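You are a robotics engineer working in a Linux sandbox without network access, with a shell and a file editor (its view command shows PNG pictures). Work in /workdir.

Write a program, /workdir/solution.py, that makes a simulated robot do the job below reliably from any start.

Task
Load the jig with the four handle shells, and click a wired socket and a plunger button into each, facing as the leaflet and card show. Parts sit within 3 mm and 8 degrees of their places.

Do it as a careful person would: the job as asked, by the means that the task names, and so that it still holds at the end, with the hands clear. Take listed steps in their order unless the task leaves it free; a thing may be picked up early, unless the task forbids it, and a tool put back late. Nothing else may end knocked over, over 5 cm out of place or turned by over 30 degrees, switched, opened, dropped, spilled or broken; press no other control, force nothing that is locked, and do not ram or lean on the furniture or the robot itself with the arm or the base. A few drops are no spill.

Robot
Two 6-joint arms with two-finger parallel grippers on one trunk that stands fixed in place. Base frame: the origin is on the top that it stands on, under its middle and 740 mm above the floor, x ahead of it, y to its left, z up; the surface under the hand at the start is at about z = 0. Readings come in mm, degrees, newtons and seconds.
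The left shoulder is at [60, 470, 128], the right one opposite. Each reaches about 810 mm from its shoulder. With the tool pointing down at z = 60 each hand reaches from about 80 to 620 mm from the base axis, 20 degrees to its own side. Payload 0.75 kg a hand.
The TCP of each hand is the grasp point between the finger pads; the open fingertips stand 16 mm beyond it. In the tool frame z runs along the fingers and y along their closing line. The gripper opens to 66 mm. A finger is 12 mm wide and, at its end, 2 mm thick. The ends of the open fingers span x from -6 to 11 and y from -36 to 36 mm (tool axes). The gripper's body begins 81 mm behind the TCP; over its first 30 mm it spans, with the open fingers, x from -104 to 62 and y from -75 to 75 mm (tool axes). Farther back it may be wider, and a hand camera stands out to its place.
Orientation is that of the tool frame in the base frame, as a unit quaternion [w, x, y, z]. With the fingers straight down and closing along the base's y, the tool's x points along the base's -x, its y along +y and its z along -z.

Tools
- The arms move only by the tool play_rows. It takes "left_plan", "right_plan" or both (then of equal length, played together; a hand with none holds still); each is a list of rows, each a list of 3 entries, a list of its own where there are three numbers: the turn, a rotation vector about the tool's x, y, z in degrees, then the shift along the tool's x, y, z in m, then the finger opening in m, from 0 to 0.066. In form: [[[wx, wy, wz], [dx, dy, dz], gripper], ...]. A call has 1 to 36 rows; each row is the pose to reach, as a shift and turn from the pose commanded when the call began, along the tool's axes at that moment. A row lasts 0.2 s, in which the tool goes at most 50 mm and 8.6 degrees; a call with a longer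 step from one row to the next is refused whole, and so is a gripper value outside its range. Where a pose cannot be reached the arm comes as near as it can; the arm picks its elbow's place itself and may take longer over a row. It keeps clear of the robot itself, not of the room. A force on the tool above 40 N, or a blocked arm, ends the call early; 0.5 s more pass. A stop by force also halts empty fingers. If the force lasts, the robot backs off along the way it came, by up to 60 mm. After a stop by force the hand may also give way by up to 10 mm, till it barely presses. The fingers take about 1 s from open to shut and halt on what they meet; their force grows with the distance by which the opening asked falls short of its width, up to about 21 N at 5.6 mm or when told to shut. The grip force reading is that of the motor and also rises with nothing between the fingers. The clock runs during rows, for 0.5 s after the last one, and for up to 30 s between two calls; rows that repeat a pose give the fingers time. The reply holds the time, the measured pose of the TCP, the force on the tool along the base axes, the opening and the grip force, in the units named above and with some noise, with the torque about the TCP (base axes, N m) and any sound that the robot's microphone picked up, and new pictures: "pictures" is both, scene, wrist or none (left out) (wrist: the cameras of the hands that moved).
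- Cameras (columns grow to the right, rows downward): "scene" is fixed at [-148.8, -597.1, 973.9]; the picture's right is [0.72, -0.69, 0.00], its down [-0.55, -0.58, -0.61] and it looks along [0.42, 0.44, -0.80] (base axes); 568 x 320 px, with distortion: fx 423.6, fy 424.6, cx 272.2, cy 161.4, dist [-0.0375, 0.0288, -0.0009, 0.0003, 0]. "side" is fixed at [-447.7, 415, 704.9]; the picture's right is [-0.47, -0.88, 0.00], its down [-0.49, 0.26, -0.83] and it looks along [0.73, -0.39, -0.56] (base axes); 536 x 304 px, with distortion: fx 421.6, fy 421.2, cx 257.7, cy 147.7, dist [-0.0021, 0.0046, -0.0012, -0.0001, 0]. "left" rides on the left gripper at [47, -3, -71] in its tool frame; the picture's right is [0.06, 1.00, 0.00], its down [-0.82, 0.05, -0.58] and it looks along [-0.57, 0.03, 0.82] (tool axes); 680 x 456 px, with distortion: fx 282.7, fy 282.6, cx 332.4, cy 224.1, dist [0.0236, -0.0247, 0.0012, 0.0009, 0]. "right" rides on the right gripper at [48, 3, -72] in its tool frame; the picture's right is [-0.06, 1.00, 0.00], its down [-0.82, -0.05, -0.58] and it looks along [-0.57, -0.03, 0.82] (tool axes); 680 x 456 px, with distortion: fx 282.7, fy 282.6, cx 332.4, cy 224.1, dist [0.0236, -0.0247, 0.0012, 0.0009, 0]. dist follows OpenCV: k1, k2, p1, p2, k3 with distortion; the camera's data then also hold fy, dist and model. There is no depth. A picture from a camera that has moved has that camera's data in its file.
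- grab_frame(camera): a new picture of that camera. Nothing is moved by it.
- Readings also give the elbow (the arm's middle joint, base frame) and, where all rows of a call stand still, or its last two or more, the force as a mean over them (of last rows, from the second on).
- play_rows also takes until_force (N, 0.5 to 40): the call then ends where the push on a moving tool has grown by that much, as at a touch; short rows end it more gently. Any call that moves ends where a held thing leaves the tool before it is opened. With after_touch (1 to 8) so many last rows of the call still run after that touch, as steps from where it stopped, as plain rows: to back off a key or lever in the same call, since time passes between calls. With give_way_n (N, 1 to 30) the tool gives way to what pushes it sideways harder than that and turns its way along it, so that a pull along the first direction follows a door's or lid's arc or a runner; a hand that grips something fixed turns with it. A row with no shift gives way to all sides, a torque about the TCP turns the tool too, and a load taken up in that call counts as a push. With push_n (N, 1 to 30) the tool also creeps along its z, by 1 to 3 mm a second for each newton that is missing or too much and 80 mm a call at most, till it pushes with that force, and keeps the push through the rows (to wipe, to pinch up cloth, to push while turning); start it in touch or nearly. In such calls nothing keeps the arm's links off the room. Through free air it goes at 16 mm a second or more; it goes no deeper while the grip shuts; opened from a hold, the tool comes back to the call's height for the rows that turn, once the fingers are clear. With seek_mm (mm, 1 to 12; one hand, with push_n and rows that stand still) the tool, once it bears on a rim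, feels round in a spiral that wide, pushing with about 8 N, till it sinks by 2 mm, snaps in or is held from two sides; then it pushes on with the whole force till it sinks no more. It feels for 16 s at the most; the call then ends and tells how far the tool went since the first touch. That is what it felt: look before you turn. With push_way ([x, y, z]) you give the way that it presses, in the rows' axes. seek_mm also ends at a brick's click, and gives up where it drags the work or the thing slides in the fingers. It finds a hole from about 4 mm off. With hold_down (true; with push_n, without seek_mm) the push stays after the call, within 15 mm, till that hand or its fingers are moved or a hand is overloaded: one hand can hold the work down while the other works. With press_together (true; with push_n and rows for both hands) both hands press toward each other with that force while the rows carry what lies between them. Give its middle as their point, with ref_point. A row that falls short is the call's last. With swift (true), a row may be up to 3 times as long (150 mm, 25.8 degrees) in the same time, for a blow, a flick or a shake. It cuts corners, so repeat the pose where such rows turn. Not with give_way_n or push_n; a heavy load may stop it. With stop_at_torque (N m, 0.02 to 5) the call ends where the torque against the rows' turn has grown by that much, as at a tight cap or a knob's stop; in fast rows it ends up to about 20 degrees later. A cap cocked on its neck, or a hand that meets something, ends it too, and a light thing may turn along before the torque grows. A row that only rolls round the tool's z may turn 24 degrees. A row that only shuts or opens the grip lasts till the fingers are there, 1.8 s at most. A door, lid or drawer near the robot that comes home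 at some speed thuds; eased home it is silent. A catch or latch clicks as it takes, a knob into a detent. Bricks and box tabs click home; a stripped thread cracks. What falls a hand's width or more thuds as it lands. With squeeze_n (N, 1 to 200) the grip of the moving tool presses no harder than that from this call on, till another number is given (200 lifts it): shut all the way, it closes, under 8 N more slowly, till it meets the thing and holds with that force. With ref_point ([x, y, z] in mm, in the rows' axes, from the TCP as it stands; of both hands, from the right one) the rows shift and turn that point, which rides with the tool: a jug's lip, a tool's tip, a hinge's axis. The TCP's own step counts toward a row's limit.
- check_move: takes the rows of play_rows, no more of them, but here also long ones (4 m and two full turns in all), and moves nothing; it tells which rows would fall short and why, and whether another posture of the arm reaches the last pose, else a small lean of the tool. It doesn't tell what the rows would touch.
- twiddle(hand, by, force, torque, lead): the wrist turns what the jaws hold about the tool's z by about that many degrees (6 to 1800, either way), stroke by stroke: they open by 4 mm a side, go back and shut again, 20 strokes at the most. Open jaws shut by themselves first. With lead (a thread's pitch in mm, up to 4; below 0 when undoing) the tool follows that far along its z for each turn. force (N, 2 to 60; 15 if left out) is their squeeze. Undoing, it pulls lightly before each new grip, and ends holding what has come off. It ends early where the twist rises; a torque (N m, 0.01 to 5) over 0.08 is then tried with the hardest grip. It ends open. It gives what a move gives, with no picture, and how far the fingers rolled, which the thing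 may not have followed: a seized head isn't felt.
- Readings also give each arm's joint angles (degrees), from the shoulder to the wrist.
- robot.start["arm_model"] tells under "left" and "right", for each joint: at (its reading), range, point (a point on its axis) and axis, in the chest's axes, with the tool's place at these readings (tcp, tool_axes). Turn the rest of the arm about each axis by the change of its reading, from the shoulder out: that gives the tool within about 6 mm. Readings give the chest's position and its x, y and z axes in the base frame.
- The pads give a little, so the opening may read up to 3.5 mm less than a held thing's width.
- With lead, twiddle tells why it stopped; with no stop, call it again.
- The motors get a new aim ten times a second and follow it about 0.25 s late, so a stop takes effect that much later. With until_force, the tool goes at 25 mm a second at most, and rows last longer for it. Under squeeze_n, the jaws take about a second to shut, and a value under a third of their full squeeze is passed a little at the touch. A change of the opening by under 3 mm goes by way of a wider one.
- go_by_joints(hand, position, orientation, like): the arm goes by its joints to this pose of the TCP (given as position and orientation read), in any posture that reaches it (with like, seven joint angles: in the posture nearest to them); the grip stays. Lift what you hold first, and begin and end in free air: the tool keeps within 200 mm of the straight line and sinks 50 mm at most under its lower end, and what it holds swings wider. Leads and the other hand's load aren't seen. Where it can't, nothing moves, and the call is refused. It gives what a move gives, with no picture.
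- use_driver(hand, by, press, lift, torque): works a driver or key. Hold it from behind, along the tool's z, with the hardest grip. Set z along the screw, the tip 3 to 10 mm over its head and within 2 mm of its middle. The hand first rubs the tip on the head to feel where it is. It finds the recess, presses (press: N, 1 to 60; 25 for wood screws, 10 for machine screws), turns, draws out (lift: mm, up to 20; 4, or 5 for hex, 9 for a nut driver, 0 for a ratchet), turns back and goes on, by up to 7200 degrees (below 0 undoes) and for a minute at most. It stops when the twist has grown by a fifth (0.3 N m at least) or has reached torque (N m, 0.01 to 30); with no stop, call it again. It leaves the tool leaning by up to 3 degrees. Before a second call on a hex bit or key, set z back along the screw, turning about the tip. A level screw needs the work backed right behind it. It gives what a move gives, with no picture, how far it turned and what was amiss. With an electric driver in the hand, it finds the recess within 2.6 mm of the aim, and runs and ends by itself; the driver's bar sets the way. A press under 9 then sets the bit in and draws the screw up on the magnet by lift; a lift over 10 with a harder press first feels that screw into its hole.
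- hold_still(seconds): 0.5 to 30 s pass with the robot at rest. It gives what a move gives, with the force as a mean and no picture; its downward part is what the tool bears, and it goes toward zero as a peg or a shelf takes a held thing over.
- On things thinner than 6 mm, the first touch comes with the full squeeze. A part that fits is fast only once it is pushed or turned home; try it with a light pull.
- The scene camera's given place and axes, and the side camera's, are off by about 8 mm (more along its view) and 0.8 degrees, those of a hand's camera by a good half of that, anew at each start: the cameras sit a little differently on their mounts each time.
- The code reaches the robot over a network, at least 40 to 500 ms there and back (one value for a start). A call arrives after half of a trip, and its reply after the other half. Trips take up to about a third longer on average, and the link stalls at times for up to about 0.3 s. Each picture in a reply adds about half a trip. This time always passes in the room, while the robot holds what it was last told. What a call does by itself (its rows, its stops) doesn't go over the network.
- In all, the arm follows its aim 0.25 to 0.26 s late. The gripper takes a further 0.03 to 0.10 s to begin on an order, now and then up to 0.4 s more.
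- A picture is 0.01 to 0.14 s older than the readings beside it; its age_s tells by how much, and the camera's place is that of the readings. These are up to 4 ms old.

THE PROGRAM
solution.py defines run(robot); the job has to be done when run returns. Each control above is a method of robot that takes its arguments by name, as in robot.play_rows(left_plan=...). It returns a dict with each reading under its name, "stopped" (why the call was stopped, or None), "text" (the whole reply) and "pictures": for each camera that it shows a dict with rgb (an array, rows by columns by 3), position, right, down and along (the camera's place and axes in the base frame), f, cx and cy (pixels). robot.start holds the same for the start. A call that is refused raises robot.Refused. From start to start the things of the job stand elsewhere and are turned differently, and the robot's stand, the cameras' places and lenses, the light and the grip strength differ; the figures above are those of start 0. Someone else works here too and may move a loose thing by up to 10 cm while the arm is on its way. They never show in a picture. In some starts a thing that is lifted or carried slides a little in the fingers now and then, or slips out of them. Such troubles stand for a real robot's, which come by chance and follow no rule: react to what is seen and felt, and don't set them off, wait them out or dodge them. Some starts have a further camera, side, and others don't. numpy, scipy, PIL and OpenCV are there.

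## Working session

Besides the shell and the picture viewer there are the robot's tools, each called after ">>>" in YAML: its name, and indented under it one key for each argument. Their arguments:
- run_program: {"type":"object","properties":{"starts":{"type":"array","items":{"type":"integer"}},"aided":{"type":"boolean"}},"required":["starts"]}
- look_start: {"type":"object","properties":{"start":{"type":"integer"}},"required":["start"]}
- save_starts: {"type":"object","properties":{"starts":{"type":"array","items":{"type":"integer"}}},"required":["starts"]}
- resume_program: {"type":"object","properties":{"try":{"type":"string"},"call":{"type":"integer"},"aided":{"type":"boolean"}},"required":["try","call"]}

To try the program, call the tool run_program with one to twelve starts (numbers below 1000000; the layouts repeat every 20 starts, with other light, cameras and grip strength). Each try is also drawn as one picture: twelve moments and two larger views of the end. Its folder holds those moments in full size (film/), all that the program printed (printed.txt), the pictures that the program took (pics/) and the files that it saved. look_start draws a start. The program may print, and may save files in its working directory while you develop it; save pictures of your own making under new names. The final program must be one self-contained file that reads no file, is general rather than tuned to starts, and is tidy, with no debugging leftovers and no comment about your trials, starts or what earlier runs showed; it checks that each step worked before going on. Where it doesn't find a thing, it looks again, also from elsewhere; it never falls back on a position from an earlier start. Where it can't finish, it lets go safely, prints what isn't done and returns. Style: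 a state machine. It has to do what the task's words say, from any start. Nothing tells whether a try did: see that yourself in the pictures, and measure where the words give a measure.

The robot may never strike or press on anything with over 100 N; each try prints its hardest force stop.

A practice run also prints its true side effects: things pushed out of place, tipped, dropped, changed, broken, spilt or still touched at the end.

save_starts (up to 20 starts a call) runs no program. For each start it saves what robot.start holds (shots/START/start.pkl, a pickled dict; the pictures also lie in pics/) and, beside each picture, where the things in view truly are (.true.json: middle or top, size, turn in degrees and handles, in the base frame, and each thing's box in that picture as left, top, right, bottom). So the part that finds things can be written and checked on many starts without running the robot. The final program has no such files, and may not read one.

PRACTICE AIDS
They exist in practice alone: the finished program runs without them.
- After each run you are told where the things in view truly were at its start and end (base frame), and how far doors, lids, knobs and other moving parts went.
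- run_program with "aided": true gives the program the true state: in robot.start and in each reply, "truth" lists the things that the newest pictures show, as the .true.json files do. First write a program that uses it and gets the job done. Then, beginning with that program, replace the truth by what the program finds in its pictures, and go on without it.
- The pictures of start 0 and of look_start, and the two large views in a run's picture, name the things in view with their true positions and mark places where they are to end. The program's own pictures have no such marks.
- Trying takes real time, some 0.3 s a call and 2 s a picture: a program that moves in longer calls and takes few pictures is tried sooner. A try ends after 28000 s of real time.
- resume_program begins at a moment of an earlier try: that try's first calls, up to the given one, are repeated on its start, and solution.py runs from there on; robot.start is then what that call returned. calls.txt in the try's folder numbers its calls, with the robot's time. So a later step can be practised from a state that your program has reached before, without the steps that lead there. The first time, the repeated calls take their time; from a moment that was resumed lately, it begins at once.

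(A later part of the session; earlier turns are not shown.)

```bash
cd /workdir && cat src/a_geometry.py src/b_models.py
```

```text
"""Load the jig with four handle shells and click a socket and a button into each.

Lengths are in mm, angles in degrees, and poses are 4x4 matrices. The hand cameras are
calibrated on the jig and on the fingers, things are located by fitting the edges of their
models, and a state machine takes each part from where it lies to its place.
"""
import collections
import contextlib
import copy
import functools
import itertools
import itertools
import re

import cv2
import numpy as np
from scipy import ndimage
from scipy.spatial import ConvexHull
from scipy.spatial.transform import Rotation

# --------------------------------------------------------------------------- geometry

X, Y, Z = np.eye(3)
inv = np.linalg.inv


def norm(v):
    return np.linalg.norm(v, axis=-1)


def unit(v):
    return v / (norm(v)[..., None] + 1e-12)


def move(x=0.0, y=0.0, z=0.0):
    """Translations; arrays give a stack of poses."""
    xyz = np.stack(np.broadcast_arrays(x, y, z), -1)
    poses = np.tile(np.eye(4), xyz.shape[:-1] + (1, 1))
    poses[..., :3, 3] = xyz
    return poses


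def turn(axis, angle):
    """Rotations about a unit axis; arrays give a stack of poses."""
    vectors = np.radians(np.asarray(angle, float))[..., None] * axis
    poses = np.tile(np.eye(4), vectors.shape[:-1] + (1, 1))
    matrices = Rotation.from_rotvec(vectors.reshape(-1, 3)).as_matrix()
    poses[..., :3, :3] = matrices.reshape(vectors.shape + (3,))
    return poses


def nudge(twist):
    """The pose with the given shift (first three numbers) and rotation vector."""
    twist = np.asarray(twist, float)
    poses = turn(twist[..., 3:], 1.0)
    poses[..., :3, 3] = twist[..., :3]
    return poses


def twist_of(poses):
    vectors = Rotation.from_matrix(poses[..., :3, :3].reshape(-1, 3, 3)).as_rotvec()
    shifts = poses[..., :3, 3]
    return np.concatenate([shifts, np.degrees(vectors).reshape(shifts.shape)], -1)


def frame(origin, axes):
    """The pose with this origin and these (nearly orthonormal) x, y and z axes."""
    pose = move(*origin)
    pose[:3, :3] = Rotation.from_matrix(np.array(axes, float).T).as_matrix()
    return pose


def apply(poses, points):
    points = np.asarray(points, float)
    if points.ndim == 1:
        return poses[..., :3, :3] @ points + poses[..., :3, 3]
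    return points @ np.swapaxes(poses[..., :3, :3], -1, -2) + poses[..., None, :3, 3]


def angle_between(a, b):
    trace = (a[..., :3, :3] * b[..., :3, :3]).sum((-1, -2))
    return np.degrees(np.arccos(np.clip((trace - 1) / 2, -1, 1)))


def yaw_of(pose):
    return np.degrees(np.arctan2(pose[..., 1, 0], pose[..., 0, 0]))


def tilt_of(pose):
    return np.degrees(np.arccos(np.clip(pose[..., 2, 2], -1, 1)))


def combinations(*values):
    return [v.ravel() for v in np.meshgrid(*values, indexing="ij")]


def box(x0, x1, y0, y1, z0, z1):
    return np.array(list(itertools.product((x0, x1), (y0, y1), (z0, z1))), float)


def prism(outline, z0, z1):
    return np.array([[x, y, z] for x, y in outline for z in (z0, z1)], float)


def arc(x, y, radius, first=0, last=330, count=12):
    angles = np.radians(np.linspace(first, last, count))
    return np.c_[x + radius * np.cos(angles), y + radius * np.sin(angles)]


def mirrored(points):
    return points * [1, -1, 1]


class Body:
    """A rigid thing: a union of convex solids, each given as (corners, material)."""

    def __init__(self, solids):
        self.solids = solids
        self.corners = np.vstack([corners for corners, _ in solids])
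        self.centre = (self.corners.min(0) + self.corners.max(0)) / 2
        self.feet = self.corners[np.unique((self.corners @ combinations(*[(-1, 0.01, 1)] * 3)).argmax(0))]
        self.materials = np.array([material for _, material in solids])
        planes, ends, normals, owners, self.triangles = [], [], [], [], []
        for index, (corners, _) in enumerate(solids):
            hull = ConvexHull(corners)
            faces = hull.equations
            planes.append(faces[np.unique(faces.round(4) + 0.0, axis=0, return_index=True)[1]])
            self.triangles += list(corners[hull.simplices])
            for i, (triangle, neighbours) in enumerate(zip(hull.simplices, hull.neighbors)):
                for opposite, j in enumerate(neighbours):
                    if j > i and np.abs(faces[i] - faces[j]).max() > 1e-4:
                        ends.append(corners[np.delete(triangle, opposite)])
                        normals.append([faces[i, :3], faces[j, :3]])
                        owners.append(index)
        self.ends, self.normals, self.owners = np.array(ends), np.array(normals), np.array(owners)
        self.planes = planes
        self.hubs = np.array([(c.min(0) + c.max(0)) / 2 for c, _ in solids])
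        self.radii = np.array([norm(c - hub).max() for (c, _), hub in zip(solids, self.hubs)])

    def cast(self, eye, rays):
        """Distance, solid and surface normal at which unit rays from eye enter the body."""
        depth = np.full(len(rays), np.inf)
        solid = np.full(len(rays), -1)
        normal = np.zeros((len(rays), 3))
        hubs = self.hubs - eye
        near = (hubs ** 2).sum(1)[:, None] - (hubs @ rays.T) ** 2 < self.radii[:, None] ** 2
        for index in np.nonzero(near.any(1))[0]:
            planes, which = self.planes[index], np.nonzero(near[index])[0]
            slope = rays[which] @ planes[:, :3].T + 1e-12
            reach = -(planes[:, :3] @ eye + planes[:, 3]) / slope
            entries = np.where(slope < 0, reach, -np.inf)
            entry, leave = entries.max(1), np.where(slope > 0, reach, np.inf).min(1)
            first = (entry < leave) & (leave > 0) & (entry < depth[which])
            depth[which[first]], solid[which[first]] = entry[first], index
            normal[which[first]] = planes[entries[first].argmax(1), :3]
        return depth, solid, normal

    @functools.lru_cache(maxsize=64)
    def skin(self, spacing):
        """Points that cover the surface, at most spacing apart."""
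        points = []
        for triangle in self.triangles:
            sides = norm(triangle - np.roll(triangle, 1, 0))
            a, b, c = np.roll(triangle, -(sides.argmax() + 1), 0)
            u, v = combinations(*[np.linspace(0, 1, int(norm(end - a) / spacing) + 2)
                                  for end in (b, c)])
            keep = u + v <= 1.0001
            points += [a + u[keep, None] * (b - a) + v[keep, None] * (c - a),
                       np.linspace(b, c, int(norm(c - b) / spacing) + 2)]
        points = np.vstack(points)
        return points[np.unique((points / spacing * 1.5).round(), axis=0, return_index=True)[1]]


class Thing:
    """A body at a place."""

    def __init__(self, body, pose):
        self.body, self.pose = body, pose

    @property
    def centre(self):
        return apply(self.pose, self.body.centre)

    def distance_to(self, points):
        skin = apply(self.pose, self.body.skin(4.0))
        return norm(skin - np.reshape(points, (-1, 1, 3))).min()


# --------------------------------------------------------------------------- models

OPEN_AIR, BLACK, WHITE, PURPLE, RED, METAL = range(6)
# The way in which each material's colour stands out from what is around it.
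SIGNATURES = np.array([[0, 0, 0], [-1, -1, -1], [1, 1, 1], [1.5, -3, 1.5], [3, -2.4, -0.6],
                       [0, 0, 0]], np.float32) / 3

PLATE_TOP = 10.0
NEST_YS = (-108.0, -36.0, 36.0, 108.0)


def chamfered(corners, axis, sides):
    """A box whose top edges are chamfered on the given sides along an axis."""
    for side in sides:
        along = corners[:, axis] * side
        top = (corners[:, 2] == corners[:, 2].max()) & (along == along.max())
        shoulders = corners[top] - 3 * Z
        corners = corners.copy()
        corners[top, axis] -= 2 * side
        corners = np.vstack([corners, shoulders])
    return corners


def make_jig():
    """Origin: on the plate's top, amid the nests; x points the way of the forks."""
    sides = [chamfered(box(-50, -28, 22.6, 28.6, 0, 9), 1, [-1]),
             chamfered(box(16, 38, 22.6, 28.6, 0, 9), 1, [-1]),
             chamfered(box(53.1, 59.1, 13, 24, 0, 15), 0, [-1])]
    nest = [chamfered(box(-59.1, -53.1, -16, 16, 0, 9), 0, [1]),
            chamfered(box(32, 50, -11, 11, 0, 10), 1, [1, -1])]
    nest += sides + [mirrored(block) for block in sides]
    return Body([(box(-72.8, 64.8, -153, 153, -PLATE_TOP, 0), WHITE)]
                + [(block + y * Y, BLACK) for y in NEST_YS for block in nest])


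TIP = np.array([3.6, 0.0, 15.7])


def finger(opening, back):
    """One finger in the tool frame, from its tip to the section at z = back."""
    tip = box(-1.4, 8.6, -0.08, 1.55, TIP[2], TIP[2])
    middle = box(-14.1, 15.7, 3.45, 17.5, -20, -20)
    section = tip + (middle - tip) * (back - TIP[2]) / (-20 - TIP[2])
    return np.vstack([tip[::2], section[::2]]) + opening / 2 * Y


@functools.lru_cache(maxsize=64)
def fingers(opening):
    one = finger(opening, -30)
    return Body([(one, BLACK), (mirrored(one), BLACK)])


def make_shell():
    """Origin: under the middle of the floor; the fork points along x."""
    profile = np.r_[[(-50, 0), (-50, 27)], arc(38.8, 13.5, 13.5, -90, 90, 7)]
    half = [np.array([[x, y, z] for x, z in profile for y in (20.4, 22.05)]),
            prism(arc(-47.35, 16.8, 2.3, 0, 315, 8), 1, 26), prism(arc(46.6, 16.5, 2.45, 0, 315, 8), 1, 17.4),
            box(50.7, 52.5, 11.6, 20.5, 5, 16.4), box(29.4, 34.7, 11.6, 13.1, 0, 16.4),
            box(43.6, 50.8, 11.6, 13.1, 1, 16.4), box(34.6, 43.7, 11.6, 13.1, 0, 11.1),
            box(20, 27.8, 6.45, 7.8, 1, 7.2)]
    rest = [box(-52.3, -50.9, -20, 20, 0, 27), box(-51, 27.9, -20.5, 20.5, 0, 1.8),
            box(27.75, 29.4, -13.1, 13.1, 0, 7.55), prism(arc(12.8, 15.5, 2.2, 0, 315, 8), 1, 16.4),
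            box(19, 20, -7.8, 7.8, 1, 7.2), box(12.6, 13.55, -20.5, -7.55, 1, 6.3),
            box(26.2, 27, -20.5, -7.55, 1, 6.3), box(13.5, 26.2, -8.3, -7.55, 1, 6.3)]
    return Body([(solid, PURPLE) for solid in half + [mirrored(h) for h in half] + rest])


LEAD = np.array([(0.37, 0.77, 12.7), (-2.68, 0.65, 14.67), (-9.26, 1.25, 15.18), (-13.91, 5.07, 16.36),
                 (-18.66, 11.69, 17.45), (-22.42, 13.7, 17.77), (-26.8, 13.67, 17.8)])
PLUG = np.array([-29.26, 12.97, 18.06])


def wire(points, material):
    solids = []
        along = unit(b - a)
        across = unit(np.cross(along, Z))
        ring = arc(0, 0, 0.76, 0, 315, 8) @ np.array([across, np.cross(along, across)])
        solids.append((np.vstack([a - 0.2 * along + ring, b + 0.2 * along + ring]), material))
    return solids


def make_socket():
    """Origin: under the snout, which goes in first; the lead leaves along -x."""
    return Body([(box(-2.7, 2.7, -6.07, 6.07, 4.0, 10.1), BLACK),
                 (box(-1.83, 0.38, -3.26, 3.26, 9, 12.2), BLACK),
                 (box(-2.58, 2.8, -4.82, 4.82, 2.0, 9.96), METAL),
                 (box(-1.64, 1.86, -4.2, 4.2, 0, 2.1), METAL),
                 (box(-2.39, 2.39, -2.23, 2.23, -1.09, 1.09) + PLUG, WHITE)]
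                + wire(LEAD, RED) + wire(LEAD - 1.23 * Y, BLACK))


def make_button():
    """Origin: under the middle of the foot; the flat side faces -y."""
    def section(radius, middle, flat):
        return np.vstack([arc(0, middle, radius, 0, 180, 9), [[-radius, flat], [radius, flat]]])
    return Body([(prism(section(5.3, -1.0, -4.3), 0, 4), PURPLE),
                 (prism(section(4.6, -0.6, -3.86), 3.5, 19.15), PURPLE)])


def make_board(width):
    """A printed board that leans back from its front edge at y = -96."""
    corners = [[x, y, z] for x in (-width / 2, width / 2) for y, z in ((-96, 0), (96, 0), (57, 265))]
    return Body([(np.array(corners, float), WHITE)])


@functools.lru_cache(maxsize=64)
def finger_cloud(opening):
    root = box(-26, 26, 3, 26, -81, -42) + opening / 2 * Y
    points = np.vstack([Body([(finger(opening, -12), BLACK)]).skin(3.0),
                        Body([(finger(opening, -42), BLACK), (root, BLACK)]).skin(9.0)])
    return np.vstack([points, mirrored(points)])


JIG, SHELL, SOCKET, BUTTON = make_jig(), make_shell(), make_socket(), make_button()
LEAFLET, CARD = make_board(420), make_board(220)
TRAY = Body([(box(-75, 75, -145, 145, 0, 10), WHITE)]
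            + [(wall * side, WHITE) for side in ([1, 1, 1], [-1, -1, 1])
               for wall in (box(69, 75, -145, 145, 9, 16), box(-70, 70, 139, 145, 9, 16))])
BLOCK = Body([(box(-50, 50, -87, 87, 0, 12), BLACK)]
             + [(pocket + y * Y, BLACK) for y in (-63, -21, 21, 63)
                for pocket in (box(-11.5, -2, -8.5, 8.5, 11, 18), box(24, 38, -6.5, 6.5, 11, 18),
                               box(-39, -34, 10.5, 16, 11, 28))])
# The hand behind the fingers: rail, camera, bracket and wrist.
BULK = Body([(box(-29, 29, -75, 75, -105, -81), BLACK), (box(30, 60, -13, 13, -90, -60), BLACK),
             (box(-104, -25, -25, 25, -148, -95), BLACK),
             (box(-35, 35, -35, 35, -220, -105), BLACK)]).skin(18.0)
POST_FOOT = Body([(prism(arc(0, 0, 54), 0, 38), BLACK), (prism(arc(-5, 0, 38), 0, 85), BLACK)])
POST_AXIS = unit(np.array([-0.28, 0, 1]))
POST = Body([(np.vstack([prism(arc(0, 0, 30), 0, 0) + h * POST_AXIS for h in (60, 420)]), BLACK)])
ARM_FOOT = Body([(prism(arc(0, 0, 102), 0, 22), BLACK), (prism(arc(0, 0, 58), 0, 150), BLACK)])
```

```bash
cd /workdir && cat src/c_vision.py src/d_arm.py
```

```text
# --------------------------------------------------------------------------- pictures

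class View:
    """A picture with its camera. For a hand camera, pose follows the calibration."""

    def __init__(self, picture, arm=None, opening=None):
        self.rgb = picture["rgb"]
        self.image = cv2.GaussianBlur(self.rgb.astype(np.float32), (0, 0), 0.6)
        self.focal = np.array([picture["f"], picture.get("fy", picture["f"])])
        self.middle = np.array([picture["cx"], picture["cy"]]) - 0.5
        self.lens = np.array(picture.get("dist", np.zeros(5)), float)
        self.pose = frame(picture["position"], [picture[k] for k in ("right", "down", "along")])
        self.arm, self.opening, self.tints = arm, opening, {}
        self.free = np.zeros(self.rgb.shape[:2], np.uint8)
        self.free[3:-3, 3:-3] = 1
        if arm is not None:
            self.joints = arm.inverse(self.pose @ inv(arm.told_mount))
            self.update()

    def update(self):
        self.pose = self.arm.tool_at(self.joints) @ self.arm.mount
        self.free[3:-3, 3:-3] = 1
        covered = np.zeros_like(self.free)
        for solid in (finger(self.opening, -42), box(-60, 22, 2, 60, -62, -42) + self.opening / 2 * Y):
            for corners in (solid, mirrored(solid)):
                inside = apply(inv(self.arm.mount), corners)
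                pixels = inside[:, :2] / np.maximum(inside[:, 2:], 3) * self.focal + self.middle
                cv2.fillConvexPoly(covered, cv2.convexHull(pixels.round().astype(np.int32)), 1)
        self.free[cv2.dilate(covered, np.ones((7, 7), np.uint8)) > 0] = 0

    def placed(self, pose):
        """The same picture with the camera's pose given in another frame."""
        other = copy.copy(self)
        other.pose = pose
        return other

    @property
    def eye(self):
        return self.pose[:3, 3]

    def project(self, inside):
        """Pixels of points given in the camera's own frame."""
        depth = np.maximum(inside[..., 2], 1e-3)
        x, y = inside[..., 0] / depth, inside[..., 1] / depth
        k1, k2, p1, p2 = self.lens[:4]
        r = np.minimum(x * x + y * y, 2.6)
        gain = 1 + k1 * r + k2 * r * r
        bent = np.stack([x * gain + 2 * p1 * x * y + p2 * (r + 2 * x * x),
                         y * gain + 2 * p2 * x * y + p1 * (r + 2 * y * y)], -1)
        return np.clip(bent * self.focal + self.middle, -9000, 9000)

    def pixels(self, points):
        return self.project(apply(inv(self.pose), points))

    def rays(self, pixels):
        matrix = np.r_[np.c_[np.diag(self.focal), self.middle], [Z]]
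        flat = cv2.undistortPoints(np.array(pixels, float).reshape(-1, 1, 2), matrix, self.lens)
        return unit(np.c_[flat[:, 0], np.ones(len(flat))] @ self.pose[:3, :3].T)

    def on_level(self, pixels, z):
        rays = self.rays(pixels)
        return self.eye + rays * ((z - self.eye[2]) / np.minimum(rays[:, 2:], -1e-3))

    def shows(self, pixels):
        return lookup(self.free, pixels) > 0

    def without(self, things, margin=2):
        """The same picture with these things masked out."""
        other, covered = copy.copy(self), np.zeros_like(self.free)
        for thing in things:
            inside = apply(inv(self.pose) @ thing.pose, thing.body.skin(25.0))
            pixels = self.project(inside[inside[:, 2] > 0.4 * norm(inside[:, :2])])
            if len(pixels):
                cv2.fillConvexPoly(covered, cv2.convexHull(pixels.round().astype(np.int32)), 1)
        other.free = self.free * (cv2.dilate(covered, np.ones((2 * margin + 1,) * 2, np.uint8)) == 0)
        return other

    def tint(self, name):
        """A map from 0 to 1 of how much each pixel looks like the named stuff."""
        if name not in self.tints:
            self.tints[name] = tint_map(self.image, name).astype(np.float32)
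        return self.tints[name]


def ramp(values, low, high):
    return np.clip((values - low) / (high - low), 0, 1)


def bumps(image, size):
    """What is narrower than size and brighter than its surroundings."""
    return cv2.morphologyEx(image, cv2.MORPH_TOPHAT, np.ones((size, size), np.uint8))


def tint_map(image, name):
    red, green, blue = np.moveaxis(image, -1, 0)
    violet = cv2.GaussianBlur((red + blue) / 2 - green, (0, 0), 0.7)
    if name == "red":
        return ramp(bumps(np.maximum(red - np.maximum(green, blue), -4), 13), 5, 25)
    if name == "purple":
        return ramp(violet / (green + 30), -0.1, 0.0) * 0.3 + ramp(violet / (green + 30), 0.02, 0.08) * 0.7
    if name == "thread":
        shade = bumps(-green, 11)
        return ramp(shade / (green + shade + 10), 0.25, 0.5)
    if name == "lead":
        apart = [cv2.distanceTransform((tint_map(image, wire) < 0.45).astype(np.uint8), cv2.DIST_L2, 3)
                 for wire in ("red", "thread")]
        return np.maximum(1 / (1 + apart[0] / 3), 0.75 / (1 + apart[1] / 3))
    if name == "speck":
        return ramp(bumps(np.maximum(violet, -10), 21), 3, 18)
    if name == "spot":
        return ramp(bumps(np.maximum(cv2.GaussianBlur(violet, (0, 0), 0.7), -12), 61), 2, 8)
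    table = ramp(violet / (green + 12), -0.06, -0.12)
    light = green / np.average(green, weights=table + 1e-3)
    return {"table": table, "pale": (1 - table) * ramp(light, 0.8, 1.1), "dark": ramp(light, 0.72, 0.55),
            "black": ramp(light, 0.5, 0.25), "stray": bumps(np.maximum(1 - table, ramp(light, 0.6, 0.3)), 31),
            "glint": ramp(bumps(light, 15), 0.25, 0.7), "blot": ramp(bumps(-light, 21), 0.4, 0.9)}[name]


def lookup(image, pixels):
    """Nearest-pixel values; beyond the border the border's."""
    columns = np.clip(pixels[..., 0] + 0.5, 0, image.shape[1] - 1).astype(int)
    rows = np.clip(pixels[..., 1] + 0.5, 0, image.shape[0] - 1).astype(int)
    return image[rows, columns]


def sample(image, pixels):
    """Interpolated values at a two-dimensional array of pixels."""
    return cv2.remap(image, pixels.astype(np.float32), None, cv2.INTER_LINEAR,
                     borderMode=cv2.BORDER_REPLICATE)


class Edges:
    """Points on the edges of a body that a view should show.

    screens are things that may hide some of them.
    """

    def __init__(self, body, pose, view, screens=(), step=4.0):
        to_camera = inv(view.pose) @ pose
        eye = inv(to_camera)[:3, 3]
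        facing = np.einsum("ekd,ed->ek", body.normals, eye - body.ends[:, 0]) > 0
        sharp = (body.normals[:, 0] * body.normals[:, 1]).sum(1) < 0.6
        inside = apply(to_camera, body.ends)
        which = np.nonzero(((facing[:, 0] != facing[:, 1]) | (facing.all(1) & sharp))
                           & (inside[..., 2] > 8).any(1))[0]
        ends = view.project(inside[which])
        lengths = np.minimum(norm(ends[:, 0] - ends[:, 1]), 150 * step) / step
        counts = np.maximum(lengths.round().astype(int), 1)
        share = (np.arange(counts.sum()) - np.repeat(counts.cumsum() - counts, counts) + 0.5)
        share /= np.repeat(counts, counts)
        edge, self.weights = np.repeat(which, counts), np.repeat(lengths / counts, counts)
        self.along = body.ends[edge, 1] - body.ends[edge, 0]
        self.points = body.ends[edge, 0] + self.along * share[:, None]
        self.outward = body.normals[edge].sum(1)
        self.pixels = view.project(apply(to_camera, self.points))
        self.keep(view.shows(self.pixels) & (self.weights > 0.1))

        distance, rays = norm(self.points - eye), unit(self.points - eye)
        across = unit(np.cross(self.along, rays))
        across *= np.where((across * self.outward).sum(1) < 0, -1, 1)[:, None]
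        ahead = view.project(apply(to_camera, self.points + 0.01 * unit(self.along))) - self.pixels
        aside = view.project(apply(to_camera, self.points + 0.01 * across)) - self.pixels
        self.normals = unit(ahead[:, ::-1] * [-1, 1])
        self.normals *= np.sign((self.normals * aside).sum(1))[:, None]
        probes = unit(np.vstack([rays - across * 0.001, rays + across * 0.003, rays]))
        depth, solid, normal = [a.reshape(3, len(rays), *a.shape[1:]) for a in body.cast(eye, probes)]
        self.inner, self.outer = np.where(solid[:2] < 0, OPEN_AIR, body.materials[solid[:2]])
        depth = np.minimum(depth, 1e4)
        self.brink = depth[1] - distance > 2
        real = (self.inner != self.outer) | self.brink | ((normal[0] * normal[1]).sum(1) < 0.75)
        real &= (depth[2] > distance - 0.2) & (solid[0] >= 0)
        for screen in screens:
            to_screen = inv(screen.pose) @ pose
            hidden = screen.body.cast(apply(to_screen, eye), probes @ to_screen[:3, :3].T)[0]
            real &= hidden.reshape(3, -1)[[0, 2]].min(0) > distance - 0.3
        self.keep(real)

    def keep(self, which):
        for name, values in list(vars(self).items()):
            setattr(self, name, values[which])
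        return self

    def signatures(self):
        """The colour step that is expected from the outer to the inner side of each point."""
        bold = np.isin(self.outer, (BLACK, RED)) & (self.inner != RED)
        steps = np.where(bold[:, None], -SIGNATURES[self.outer], SIGNATURES[self.inner])
        return steps * (self.inner != self.outer)[:, None]

    def search(self, view, reach):
        """How far along its normal each point's edge is seen, and how strong that edge is."""
        if len(self.pixels) == 0:
            return np.zeros(0), np.zeros(0)
        offsets = np.arange(-reach - 1.25, reach + 1.3, 0.5)
        line = self.pixels[:, None] + self.normals[:, None] * offsets[:, None]
        side = self.normals[:, None, ::-1] * [-1, 1]
        colours = sum(sample(view.image, line + k * side) for k in (-1, 0, 1)) / 3
        steps, offsets = colours[:, :-3] - colours[:, 3:], (offsets[:-3] + offsets[3:]) / 2
        strength = norm(steps) / np.sqrt(3)
        low, mid, high = strength[:, :-2], strength[:, 1:-1], strength[:, 2:]
        right_way = np.einsum("nkc,nc->nk", steps[:, 1:-1], self.signatures()) >= 0
        peaks = np.where((mid >= low) & (mid >= high) & right_way, mid, 0)
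        best = (np.sqrt(peaks) * np.exp(-0.5 * (offsets[1:-1] / reach) ** 2)).argmax(1)
        at = np.arange(len(best)), best
        fine = (low[at] - high[at]) / (2 * np.minimum(low[at] - 2 * mid[at] + high[at], -1e-6))
        return offsets[1:-1][best] + 0.5 * np.clip(fine, -1, 1), peaks[at]


class Fit:
    """Fits a body's pose to the edges in some views.

    prior is (pose, spreads along and about the body's axes); select thins out the edges.
    The result is in pose, score (the share of edges found in place), count and information.
    """

    def __init__(self, body, pose, views, reaches=(6, 4, 2.5, 1.5), prior=None, screens=(),
                 select=None, step=4.0, slack=0.6):
        self.pose, self.score, self.count = pose, 0.0, 0.0
        self.information = np.zeros((6, 6))
        self.views, self.slack = views, slack
        self.anchor, spreads = prior or (pose, (30, 30, 30, 30, 30, 30))
        self.stiffness = 1 / np.array(spreads, float) ** 2
        self.drifts = np.zeros((len(views), 2))
        for reach in reaches:
            matches = []
            for view, drift in zip(views, self.drifts):
                edges = Edges(body, self.pose, view, screens, step)
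                if select is not None:
                    edges.keep(select(edges))
                edges.pixels = edges.pixels + drift
                offsets, edges.strength = edges.search(view, reach)
                edges.targets = edges.pixels + edges.normals * offsets[:, None]
                matches.append(edges)
            self.count = sum(edges.weights.sum() for edges in matches)
            if self.count < 4:
                self.score = 0.0
                return
            for _ in range(3):
                self.improve(matches, max(reach / 4, 0.45))

    def merit(self):
        """Edges that are found count for the fit, and those that are missed against it."""
        return (self.score - 0.35) * self.count

    def improve(self, matches, scale):
        """One robust Gauss-Newton step. Each view may drift a little in its picture."""
        size = 6 + 2 * len(self.views)
        hessian, gradient, found = np.zeros((size, size)), np.zeros(size), 0.0
        for index, (view, edges) in enumerate(zip(self.views, matches)):
            to_camera = inv(view.pose) @ self.pose
            inside = apply(to_camera, edges.points)
            misses = ((view.project(inside) + self.drifts[index] - edges.targets)
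                      * edges.normals).sum(1)
            pull = np.c_[edges.normals, -(edges.normals * inside[:, :2]).sum(1) / inside[:, 2]]
            pull = (pull * view.focal[0] / inside[:, 2:]) @ to_camera[:3, :3]
            rows = np.zeros((len(misses), size))
            rows[:, :3], rows[:, 3:6] = pull, np.radians(np.cross(edges.points, pull))
            rows[:, 6 + 2 * index:8 + 2 * index] = edges.normals
            trust = edges.weights * edges.strength ** 2 / (edges.strength ** 2 + 7 ** 2)
            found += (trust * np.exp(-0.5 * (misses / 0.7) ** 2)).sum()
            weights = trust / (1 + (misses / scale) ** 2) ** 2 / scale ** 2
            hessian += rows.T @ (rows * weights[:, None])
            gradient += rows.T @ (weights * misses)
        self.score, self.information = found / self.count, hessian[:6, :6].copy()
        springs = np.r_[self.stiffness, np.full(size - 6, self.slack ** -2)]
        stretch = np.r_[twist_of(inv(self.anchor) @ self.pose), self.drifts.ravel()]
        change = -np.linalg.solve(hessian + np.diag(springs), gradient + springs * stretch)
        self.pose = self.pose @ nudge(change[:6])
        self.drifts += change[6:].reshape(-1, 2)


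# --------------------------------------------------------------------------- arms

DOWN = turn(Y, 180)
LINK_TO_TOOL = turn(Y, 90)
WIDE = 66.0


def pointing(yaw, pitch=0.0, roll=0.0):
    """Tool attitudes: fingers down, closing along y at yaw 0; pitch raises the camera."""
    return turn(Z, yaw) @ DOWN @ turn(Y, pitch) @ turn(X, roll)


class Trouble(Exception):
    """A step did not work; the state machine decides how to go on."""


class Unreachable(Trouble):
    """The arm can't get to a pose."""


class Arm:
    """One arm. Joints are azimuth, shoulder, elbow, forearm roll, wrist pitch and spin."""

    LOWEST = np.array([-172, -170, 15, -110, 15, -172.0])
    HIGHEST = np.array([172, -11, 160, 110, 122, 172.0])

    def __init__(self, robot, side, sounds):
        self.robot, self.side = robot, side
        start = robot.start
        model = start["arm_model"][side]
        points = np.array(model["point"]) + start["chest position"]
        tool = frame(np.add(model["tcp"], start["chest position"]), model["tool_axes"])
        self.shoulder = points[1]
        self.links = norm(np.diff([points[1], points[3], points[5], tool[:3, 3]], axis=0))
        self.sign = np.sign(self.shoulder[1])
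        self.told_mount = inv(tool) @ View(start["pictures"][side]).pose
        self.mount, self.errors, self.base = self.told_mount, np.zeros(6), np.eye(4)
        # Where friction leaves each joint, from its command, after a move down or up.
        self.lags = np.array([[0.25, 1.7, 0.45, -0.25, 0.5, 0.5], [-0.12, -0.5, -0.7, -0.4, -0.1, -0.1]])
        self.command, self.heading = self.inverse(tool), np.zeros(6)
        self.opening, self.sounds = WIDE, sounds
        self.read(start)

    def chain(self, joints):
        """Poses of the elbow, the wrist and the tool."""
        q = np.moveaxis(joints, -1, 0)
        elbow = move(*self.shoulder) @ turn(Z, q[0]) @ turn(Y, q[1]) @ move(self.links[0])
        wrist = elbow @ turn(Y, q[2]) @ move(self.links[1]) @ turn(X, q[3]) @ turn(Y, q[4])
        return elbow, wrist, wrist @ move(self.links[2]) @ turn(X, q[5]) @ LINK_TO_TOOL

    def inverse(self, tools):
        upper, fore, hand = self.links
        out = tools[..., :3, 3] - hand * tools[..., :3, 2] - self.shoulder
        azimuth = np.degrees(np.arctan2(out[..., 1], out[..., 0]))
        cosine = (norm(out) ** 2 - upper ** 2 - fore ** 2) / (2 * upper * fore)
        bend = np.arccos(np.clip(cosine, -1, 1))
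        raised = np.arctan2(out[..., 2], norm(out[..., :2]))
        raised += np.arctan2(fore * np.sin(bend), upper + fore * np.cos(bend))
        rest = turn(Y, np.degrees(raised - bend)) @ turn(Z, -azimuth) @ tools @ LINK_TO_TOOL.T
        wrist = [np.arctan2(rest[..., 1, 0], -rest[..., 2, 0]),
                 np.arccos(np.clip(rest[..., 0, 0], -1, 1)),
                 np.arctan2(rest[..., 0, 1], rest[..., 0, 2])]
        return np.stack([azimuth, *np.degrees([-raised, bend, *wrist])], -1)

    def tool_at(self, joints):
        """Where the tool truly is at these joint readings."""
        return self.base @ self.chain(joints + self.errors)[2]

    def joints_for(self, tools):
        return self.inverse(inv(self.base) @ tools) - self.errors

    def room(self, joints):
        """Degrees to the nearest limit; the elbow may not lean out, where a wall can be."""
        azimuth, shoulder = np.radians(joints[..., 0]), np.radians(joints[..., 1])
        lean = np.degrees(self.sign * np.cos(shoulder) * np.sin(azimuth))
        return np.minimum(np.minimum(joints - self.LOWEST, self.HIGHEST - joints).min(-1),
                          2 * (6.5 - lean))

    @property
    def tool(self):
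        return self.tool_at(self.joints)

    def read(self, reply):
        w, x, y, z = reply[self.side + "_orientation"]
        axes = Rotation.from_quat([x, y, z, w]).as_matrix().T
        self.joints = self.inverse(frame(reply[self.side + "_position"], axes))
        self.width = reply[self.side + "_grip_width"]
        self.sounds.update(re.findall("snap|pop", str(reply.get("heard"))))
        self.reply = reply

    def rows_through(self, commands, widest=100):
        """As many of the commands as one call can take, as rows."""
        poses = self.chain(np.vstack([self.command, commands[:34]]))[2]
        twists = twist_of(inv(poses[0]) @ poses[1:])
        for before, turned in zip(twists[:, 3:], twists[1:, 3:]):
            if norm(turned - 360 * unit(turned) - before) < norm(turned - before):
                turned -= 360 * unit(turned)
        twists = twists[np.cumsum(norm(twists[:, 3:]) > widest) == 0]
        return [[t[3:].tolist(), (t[:3] / 1000).tolist(), self.opening / 1000] for t in twists]

    def subdivide(self, commands):
        """Joint commands from the present one through the given ones, one row apart."""
        knots = np.vstack([self.command, commands])
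        lengths = np.abs(np.diff(knots, axis=0)).max(1) + 1e-6
        marks = np.r_[0, lengths.cumsum()]
        fine = np.union1d(marks, np.arange(0, marks[-1], 0.5))
        dense = np.stack([np.interp(fine, marks, column) for column in knots.T], 1)
        poses = self.chain(dense)[2]
        steps = twist_of(inv(poses[:-1]) @ poses[1:])
        effort = np.r_[0, np.maximum(norm(steps[:, :3]) / 40, norm(steps[:, 3:]) / 6.5).cumsum()]
        effort += np.arange(len(effort)) * 1e-9
        stops = np.linspace(0, effort[-1], int(effort[-1]) + 2)[1:]
        return np.stack([np.interp(stops, effort, column) for column in dense.T], 1)

    def play(self, commands, rest=1, picture=False):
        """Send joint commands as they are, and hold the last one for some rows."""
        commands = self.subdivide(commands)
        while len(commands):
            rows = self.rows_through(commands)
            sent, commands = np.vstack([self.command, commands[:len(rows)]]), commands[len(rows):]
            last = len(commands) == 0
            self.send(rows + [rows[-1]] * min(rest * last, 36 - len(rows)), picture and last)
            self.command, stopped = sent[-1], self.reply["stopped"]
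            if stopped or "out of reach" in self.reply["text"] or np.abs(self.joints - sent[-1]).max() > 9:
                self.back_off(sent)
                raise Unreachable(f"the {self.side} arm didn't get to a pose: {stopped or 'it fell short'}")

    def send(self, rows, picture=False):
        self.read(self.robot.play_rows(**{self.side + "_plan": rows}, pictures="wrist" if picture else "none"))

    def back_off(self, sent):
        """After a stop, go back a little along the commands that were sent."""
        self.command, self.heading = self.joints, np.zeros(6)
        reached = np.abs(sent - self.joints).max(1).argmin()
        if reached > 0:
            commands = self.subdivide(sent[max(reached - 3, 0):reached][::-1])
            rows = self.rows_through(commands)
            self.send(rows)
            self.command = self.joints if self.reply["stopped"] else commands[len(rows) - 1]

    def can_follow(self, path):
        """Ask the robot whether it would meet itself on this joint path."""
        commands = self.subdivide(path)
        commands = commands[np.linspace(0, len(commands) - 1, min(len(commands), 34)).astype(int)]
        answer = self.robot.check_move(**{self.side + "_plan": self.rows_through(commands, 260)})
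        return "fall short" not in answer["text"]

    def follow(self, path, learn=True, **options):
        """Move through joint readings, commanding each joint ahead by its friction lag."""
        commands, command, here = [], self.command, self.joints
        heading, run = self.heading.copy(), np.zeros(6)
        for joints in np.atleast_2d(path):
            step = joints - here
            moving = np.abs(step) > np.where(step * heading > 0, 0.025, 0.07)
            run = np.where(moving, np.where(step * heading > 0, run, 0) + np.abs(step), run)
            heading = np.where(moving, np.sign(step), heading)
            command = np.where(moving, joints - np.where(heading > 0, *self.lags[::-1]), command)
            here = np.where(moving, joints, here)
            commands.append(command)
        self.heading = heading
        self.play(np.array(commands), **options)
        if learn:
            way, each = (heading > 0).astype(int), np.arange(6)
            surprise = self.joints - self.command - self.lags[way, each]
            self.lags[way, each] += np.clip(surprise, -0.6, 0.6) * 0.5 * np.minimum(run / 0.6, 1)

    def glide(self, goal, **options):
        """Move the tool along a straight line."""
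        here = self.tool
        gap = twist_of(inv(here) @ goal)
        shares = np.linspace(0, 1, int(max(norm(gap[:3]) / 6, norm(gap[3:]) / 3)) + 2)[1:]
        path = self.joints_for(here @ nudge(gap * shares[:, None]))
        if self.room(path[-1]) < -2 or np.abs(np.diff(path, axis=0, prepend=[self.joints])).max() > 30:
            raise Unreachable(f"a pose is out of the {self.side} arm's reach")
        self.follow(path, **options)

    def creep(self, shift):
        """Shift the fingertips a little by the shoulder and the wrist; the elbow moves in jerks."""
        used, here = [1, 3, 4], apply(self.tool, TIP)
        rates = (apply(self.tool_at(self.joints + 0.01 * np.eye(6)[used]), TIP) - here) / 0.01
        step, travel = np.zeros((2, 6))
        step[used] = np.linalg.solve(rates @ rates.T + 0.02 * np.eye(3), rates @ shift)
        travel[used] = np.abs(step[used]) * norm(rates)
        onward = step * self.heading > 0
        moving = travel > np.where(onward, 0.1, [0, 0.7, 0, 0.3, 0.3, 0])
        lag = self.lags.mean(0) - 0.35 * np.sign(step) * (self.lags[0] - self.lags[1])
        command = np.where(onward, self.command, self.joints - lag) + step
        self.heading = np.where(moving, np.sign(step), self.heading)
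        self.play(np.where(moving, command, self.command))

    def miss(self, goal):
        return apply(self.tool, TIP) - apply(goal, TIP)

    def settle(self, goal, across, height, tries=5):
        """Correct until the fingertips are at the goal."""
        for _ in range(tries):
            miss = self.miss(goal)
            off = np.repeat([norm(miss[:2]) > across, abs(miss[2]) > height], [2, 1])
            if norm(miss[:2]) > 3.5:
                self.glide(goal, learn=False)
            elif off.any():
                self.creep(-miss * np.maximum(off, [1, 1, 0]))

    def lift(self, height):
        self.glide(move(z=height) @ self.tool, learn=False)

    def shove(self, depth):
        """Lower the command, so that the soft joints press harder on what the tool touches."""
        self.play(self.inverse(move(z=-depth) @ self.chain(self.command)[2]))

    def grip(self, opening):
        self.opening = float(np.clip(opening, 0, WIDE))
        self.play(self.command, rest=6)

    def photograph(self):
        self.play(self.command, picture=True)
        return View(self.reply["pictures"][self.side], self, self.width)
```

```bash
cd /workdir && cat src/e_rig.py src/f_site.py
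```

```text
# --------------------------------------------------------------------------- calibration

def jig_edges(edges):
    """The blocks against the plate, and the rim of the plate's top."""
    rim = (edges.inner == WHITE) & (edges.outer == OPEN_AIR) & (edges.points[:, 2] > -0.01)
    return rim | ((edges.inner == BLACK) & (edges.outer != BLACK))


def finger_edges(edges):
    return (edges.outer == OPEN_AIR) & (edges.points[:, 2] > -14)


def top_view(view, image, z, area, scale):
    """An image resampled on the level z; rows run along x and columns along y."""
    xs, ys = np.meshgrid(np.arange(*area[:2], 4 * scale) + 1.5 * scale,
                         np.arange(*area[2:], 4 * scale) + 1.5 * scale, indexing="ij")
    pixels = view.pixels(np.stack([xs, ys, np.full(xs.shape, z)], -1)).astype(np.float32)
    pixels = cv2.resize(pixels, None, fx=4, fy=4)
    return sample(image, pixels), view.shows(pixels)


def stencil(solids, values, yaw, scale, radius):
    """Solids drawn from above with the given values, to be matched against a top view."""
    half = int(radius / scale)
    image = np.zeros((2 * half + 1, 2 * half + 1), np.float32)
    for corners, value in zip(solids, values):
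        flat = apply(turn(Z, yaw), corners)[:, 1::-1] / scale + half
        cv2.fillConvexPoly(image, cv2.convexHull((flat * 16).astype(np.int32)), value, shift=4)
    return image


def correlate(image, kernel):
    return cv2.filter2D(image, -1, kernel, borderType=cv2.BORDER_CONSTANT)


def peaks_of(scores, radius, count):
    """Indices of the best local maxima in a stack of score maps, as (layer, row, column)."""
    best = scores.max(0)
    rows, columns = np.nonzero((best == ndimage.maximum_filter(best, 2 * radius + 1)) & (best > 0))
    order = np.argsort(-best[rows, columns])[:count]
    return [(scores[:, r, c].argmax(), r, c) for r, c in zip(rows[order], columns[order])]


class Rig:
    """Works out the joints' reading errors, the cameras' mounts and the jig's pose."""

    # For each arm: six joints, the camera's shift and turn, and the shift of the arm's base.
    SPREADS = np.array([0.5, 0.2, 0.2, 3, 3, 3, 5, 5, 5, 0.6, 0.6, 0.6, 3, 3, 0.5])

    def __init__(self, arms):
        self.arms, self.sightings = arms, []
        self.values, self.jig = np.zeros(33), None

    def sightings_of(self, arm, fingers=False):
        return sum(s[0] is arm and (s[1] is None) == fingers for s in self.sightings)

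    def add(self, view, fit, joints, noise):
        """Keep a fit made in the camera's frame; noise is how well the arm's model can hold."""
        axes, origin = fit.pose[:3, :3].T, fit.pose[:3, 3]
        carry = np.kron(np.eye(2), axes)
        carry[:3, 3:] = axes @ np.radians(np.cross(np.eye(3), origin)).T
        spread = inv(fit.information / 4 + 1e-4 * np.eye(6))
        spread += carry @ np.diag(np.repeat(noise, 3) ** 2) @ carry.T
        self.sightings.append((view.arm, joints, inv(fit.pose), np.linalg.cholesky(inv(spread)).T))
        self.solve()

    def misfits(self, values):
        jigs = move(values[:, 0], values[:, 1], PLATE_TOP) @ turn(Z, values[:, 2])
        result = []
        for arm, joints, unseen, weights in self.sightings:
            own = values[:, 3:].reshape(-1, 2, 15)[:, self.arms.index(arm)]
            thing = np.eye(4)
            if joints is not None:
                thing = inv(move(*own[:, 12:].T) @ arm.chain(joints + own[:, :6])[2]) @ jigs
            result.append(twist_of(unseen @ inv(arm.told_mount @ nudge(own[:, 6:12])) @ thing)
                          @ weights.T)
        return np.stack(result, 1)

    def solve(self):
        springs = np.r_[np.full(3, 1e-6), np.tile(self.SPREADS, 2) ** -2]
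        for _ in range(3):
            misfits = self.misfits(self.values + np.eye(34, 33, -1) * 1e-3)
            trust = (1 + (misfits[0] ** 2).sum(1) / 40) ** -0.5
            misfits = (misfits * trust[:, None]).reshape(34, -1)
            slopes = (misfits[1:] - misfits[0]) / 1e-3
            self.values -= np.linalg.solve(slopes @ slopes.T + np.diag(springs),
                                           slopes @ misfits[0] + springs * self.values)
        for arm, own in zip(self.arms, self.values[3:].reshape(2, 15)):
            arm.errors, arm.base = own[:6].copy(), move(*own[12:])
            arm.mount = arm.told_mount @ nudge(own[6:12])
        if self.jig is not None:
            self.jig = move(*self.values[:2], PLATE_TOP) @ turn(Z, self.values[2])

    def see_fingers(self, view):
        bare = view.placed(np.eye(4))
        bare.free = np.pad(np.ones_like(view.free)[3:-3, 3:-3], 3)
        body, fits = fingers(view.opening), []
        for depth in (-6, 0, 6):
            pose = self.best_shift(body, move(z=depth) @ inv(view.arm.mount), bare, finger_edges, 32)
            fits.append(Fit(body, pose, [bare], (12, 8, 5, 3, 2), (pose, (5, 5, 5, 0.7, 0.7, 0.7)),
                            select=finger_edges, slack=0.01))
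        fit = max(fits, key=Fit.merit)
        if fit.score > 0.72:
            self.add(view, fit, None, (0.1, 0.15))
        return fit

    @staticmethod
    def best_shift(body, pose, view, select, reach):
        """Shift a pose across the picture to where its edges fit best."""
        edges = Edges(body, pose, view, step=8)
        edges.keep(select(edges))
        if len(edges.pixels) < 10:
            return pose
        grey = np.log(cv2.GaussianBlur(view.image.mean(2), (0, 0), 1.5) + 20)
        shifts = np.stack(combinations(*[np.arange(-reach, reach + 1, 2)] * 2), 1)
        at = edges.pixels + shifts[:, None]
        steps = sample(grey, at - 2.5 * edges.normals) - sample(grey, at + 2.5 * edges.normals)
        best = shifts[(np.clip(steps * edges.signatures().sum(1), -1, 1) @ edges.weights).argmax()]
        depth = np.median(apply(pose, edges.points)[:, 2])
        return move(*(best / view.focal * depth)) @ pose

    def fit_jig(self, view, jig, reach, screens=()):
        bare, pose = view.placed(np.eye(4)), inv(view.pose) @ jig
        screens = [Thing(thing.body, inv(view.pose) @ thing.pose) for thing in screens]
        if reach > 4:
            pose = self.best_shift(JIG, pose, bare, jig_edges, reach)
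        return Fit(JIG, pose, [bare], (10, 7, 5, 3, 2) if reach > 4 else (4, 2.5, 2), screens=screens,
                   select=jig_edges, step=6, slack=0.01)

    def search_jig(self, view):
        """Fits of the jig from the best matches of its dark blocks in a top view."""
        area, scale, yaws = (0, 600, -400, 400), 3, np.arange(-45, 46, 5)
        grey, shown = top_view(view, view.image.min(2), PLATE_TOP + 4, area, scale)
        plate = ndimage.grey_closing(grey, 9)
        marks = np.where(shown, (plate - grey) * plate / 255, 0).astype(np.float32)
        solids = [corners for corners, _ in JIG.solids]
        kernels = [stencil(solids, [-0.15] + [1.0] * 32, yaw, scale, 175) for yaw in yaws]
        scores = np.array([correlate(cv2.GaussianBlur(marks, (0, 0), 1.2), k) for k in kernels])
        return [self.fit_jig(view, move(area[0] + r * scale, area[2] + c * scale, PLATE_TOP)
                             @ turn(Z, yaws[k]), 10) for k, r, c in peaks_of(scores, 8, 5)]

    def see_jig(self, view, screens=()):
        view.update()
        known = self.sightings_of(view.arm)
        if self.jig is None:
            fit = max(self.search_jig(view), key=Fit.merit, default=None)
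            if fit is None:
                return None
            # The nests repeat, so the fit has to beat those that lie one nest aside.
            fits = [self.fit_jig(view, view.pose @ fit.pose @ move(y=y), 4) for y in (-72, 0, 72)]
            second, fit = sorted(fits, key=Fit.merit)[1:]
            if fit.score < 0.55 or fit.merit() < second.merit() + 25:
                return None
            self.jig = view.pose @ fit.pose
            self.values[:3] = *self.jig[:2, 3], yaw_of(self.jig)
        else:
            fit = self.fit_jig(view, self.jig, 4 if known > 3 else 32, screens)
            if fit.score < 0.5 or fit.count < (80 if known else 150):
                return None
        self.add(view, fit, view.joints, (0.25, 0.07))
        return fit


# --------------------------------------------------------------------------- free space

class Relief:
    """The heights of things over the table, on a grid of 1 mm."""

    CORNER, SIZE = np.array([-320, -700]), np.array([1200, 1400])

    def __init__(self, things, base=None):
        self.grown = {}
        fine, coarse = np.zeros((2, *self.SIZE), np.float32)
        if base is not None:
            fine[:] = base.heights
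        for thing in things:
            large = thing.body.corners[:, 2].max() > 60
            points = apply(thing.pose, thing.body.skin(5.0 if large else 1.0))
            np.maximum.at(coarse if large else fine, self.cells(points), points[:, 2])
        self.heights = np.maximum(fine, cv2.dilate(coarse, np.ones((7, 7), np.uint8)))

    def cells(self, points):
        cells = np.clip(points[..., :2] - self.CORNER + 0.5, 0, self.SIZE - 1).astype(np.int32)
        return cells[..., 0], cells[..., 1]

    def height(self, points, margin=1):
        """The greatest height within the margin around each point."""
        if margin not in self.grown:
            disc = cv2.getStructuringElement(cv2.MORPH_ELLIPSE, (2 * margin + 1,) * 2)
            self.grown[margin] = cv2.dilate(self.heights, disc)
        return self.grown[margin][self.cells(points)]

    def gap(self, poses, points, margin):
        """For each pose, the least height of the points over what lies below them."""
        gaps = []
        for some in np.array_split(poses.reshape(-1, 4, 4), poses.size * len(points) // 4000000 + 1):
            placed = apply(some, points)
            gaps.append((placed[..., 2] - self.height(placed, margin)).min(-1))
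        return np.concatenate(gaps).reshape(poses.shape[:-2])

    def bulk_gap(self, tools):
        """Room around the hand's body, to the things below, the robot's post and the walls."""
        placed = apply(tools, BULK[::3])
        to_post = norm(placed - (placed @ POST_AXIS)[..., None] * POST_AXIS).min(-1) - 60
        to_wall = 560 - np.abs(placed[..., 1]).max(-1)
        return np.min([self.gap(tools, BULK, 14) - 6, to_post, to_wall], 0)

    def in_sight(self, eyes, target, spare):
        """Whether a point can be seen from each eye, apart from what is within spare of it."""
        lines = target + unit(eyes - target)[..., None, :] * np.arange(spare, 330, 3)[:, None]
        beyond = norm(lines - target) > norm(eyes - target)[..., None]
        return (beyond | (lines[..., 2] > self.height(lines))).all(-1)


class Pilot:
    """Moves the arms through free space, one at a time."""

    TUCKED = np.array([0, -88, 85, 0, 93, 0])
    # The height of a route, how far the arm tucks in, and how far the hand is drawn in as it rises.
    DETOURS = ((70, 0, 0), (100, 0, 0), (150, 0, 0), (220, 0, 0), (150, 0.5, 0), (150, 1, 0),
               (150, 1, 50), (300, 1, 0), (250, 1, 110))

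    def __init__(self, arms):
        self.arms, self.barred, self.parked = arms, [], set()

    def ease(self, arm, tools):
        """1 where the arm is comfortable at these poses, below 0 where it can't take them."""
        joints = arm.joints_for(tools)
        ease = np.minimum(np.minimum(arm.room(joints) / 12, (joints[..., 2] - 17) / 22), 1)
        for owner, pose in self.barred:
            near = (norm(tools[..., :3, 3] - pose[:3, 3]) < 30) & (angle_between(tools, pose) < 20)
            ease = np.where(near & (owner is arm), -1, ease)
        return ease

    @staticmethod
    def rise(arm, tool, height, pull=0.0):
        """Joints on the way up until the fingertips are at the height, drawn in where needed."""
        lift = max(height - apply(tool, TIP)[2], 0)
        inward = unit((arm.shoulder - tool[:3, 3]) * [1, 1, 0])
        shares = np.linspace(0, 1, int(lift / 20) + 2)[:, None]
        paths = [arm.joints_for(move(*(shares * lift * Z + shares ** 2 * (pull + more) * inward).T) @ tool)
                 for more in (0, 15, -15, 40, -40, 80, -80, 130)]
        return max(paths, key=lambda path: min(arm.room(path[1:]).min(), 3))

    def routes(self, arm, goal, relief, load):
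        """Joint paths up, across and down: those with room to spare, then those with a little less."""
        cloud = np.vstack([finger_cloud(round(max(arm.width, arm.opening)))[::3], load])
        least = relief.bulk_gap(np.array([arm.tool, goal])).min() - 3
        tightest, narrow = min(arm.room(arm.joints), 0) - 2, []
        for height, drawn_in, pull in self.DETOURS:
            up, down = self.rise(arm, arm.tool, height, pull), self.rise(arm, goal, height, pull)[::-1]
            ends = np.array([up[-1], down[0]])
            tucked = ends + drawn_in * (self.TUCKED - ends) * [0, 1, 1, 1, 1, 0]
            knots = [ends[0], *tucked, ends[1]]
            across = np.vstack([np.linspace(a, b, int(np.abs(b - a).max() / 2) + 2)
                                for a, b in zip(knots, knots[1:])])
            spare = min(relief.gap(arm.tool_at(across), cloud, 14).min() - 14,
                        relief.bulk_gap(arm.tool_at(across)).min() - min(12, least),
                        relief.bulk_gap(arm.tool_at(np.vstack([up, down]))).min() - min(0, least),
                        3 * (arm.room(np.vstack([up, across, down])).min() - tightest))
            path = np.vstack([up[1:], tucked, down])
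            if spare > 0:
                yield path
            elif spare > -7:
                narrow.append((-spare, len(narrow), path))
        yield from (path for *_, path in sorted(narrow))

    def travel(self, arm, goal, relief, load=np.zeros((0, 3)), onward=None):
        """Take the tool to the goal; onward is a pose that it has to reach from there."""
        for other in self.arms:
            if other is not arm:
                self.park(other, relief)
        self.go(arm, goal, relief, load, onward)

    def go(self, arm, goal, relief, load=np.zeros((0, 3)), onward=None):
        paths = itertools.islice(self.routes(arm, goal, relief, load), 3)
        beyond = np.zeros((0, 6)) if onward is None else arm.joints_for(onward)
        with self.heading_for(arm, goal if onward is None else onward):
            path = next((path for path in paths if arm.can_follow(np.vstack([path, beyond]))), None)
            if path is None:
                raise Unreachable(f"the {arm.side} arm has no free way to a pose")
            self.parked.discard(arm)
            arm.follow(path, rest=2)

    @contextlib.contextmanager
    def heading_for(self, arm, goal):
        """Bars a goal from later plans if it turns out to be out of reach."""
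        try:
            yield
        except Unreachable:
            self.barred.append((arm, goal))
            raise

    def clear(self, arm):
        """Raise the fingertips above all parts."""
        if apply(arm.tool, TIP)[2] < 60:
            arm.follow(self.rise(arm, arm.tool, 70)[1:])

    def park(self, arm, relief):
        if arm not in self.parked:
            self.go(arm, move(330, arm.sign * 440, 250) @ pointing(0), relief)
            self.parked.add(arm)

    def viewpoint(self, target, distance, relief, earlier=(), arms=None, spare=14):
        """The best arm and tool pose to look at a point, from another side than the earlier eyes."""
        yaws, pitches = combinations(np.arange(-180, 180, 15), [-25, -12, 0, 12, 25, 38])
        attitudes, best = pointing(yaws, pitches), (-np.inf, None, None)
        for arm in arms or self.arms:
            sight = apply(arm.mount, distance * np.array([0, -0.26, 0.966]))
            tools = move(*(target - apply(attitudes, sight)).T) @ attitudes
            eyes = apply(tools, arm.mount[:3, 3])
            slant = np.degrees(np.arccos(unit(eyes - target)[:, 2]))
            ease = self.ease(arm, tools)
            score = ease - np.abs(slant - 30) / 40 + relief.in_sight(eyes, target, spare) * 2
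            score -= np.abs(arm.joints_for(tools) - arm.joints).max(1) / 600
            for eye in earlier:
                apart = np.degrees(np.arccos(np.clip(unit(eyes - target) @ unit(eye - target), -1, 1)))
                score -= np.maximum(50 - apart, 0) / 20
            free = (relief.gap(tools, finger_cloud(WIDE)[::3], 14) > 8) & (relief.bulk_gap(tools) > 4)
            score[~free | (ease < 0)] = -np.inf
            if score.max() > best[0]:
                best = score.max(), arm, tools[score.argmax()]
        if best[1] is None:
            raise Unreachable("a place can't be looked at")
        return best[1:]
```

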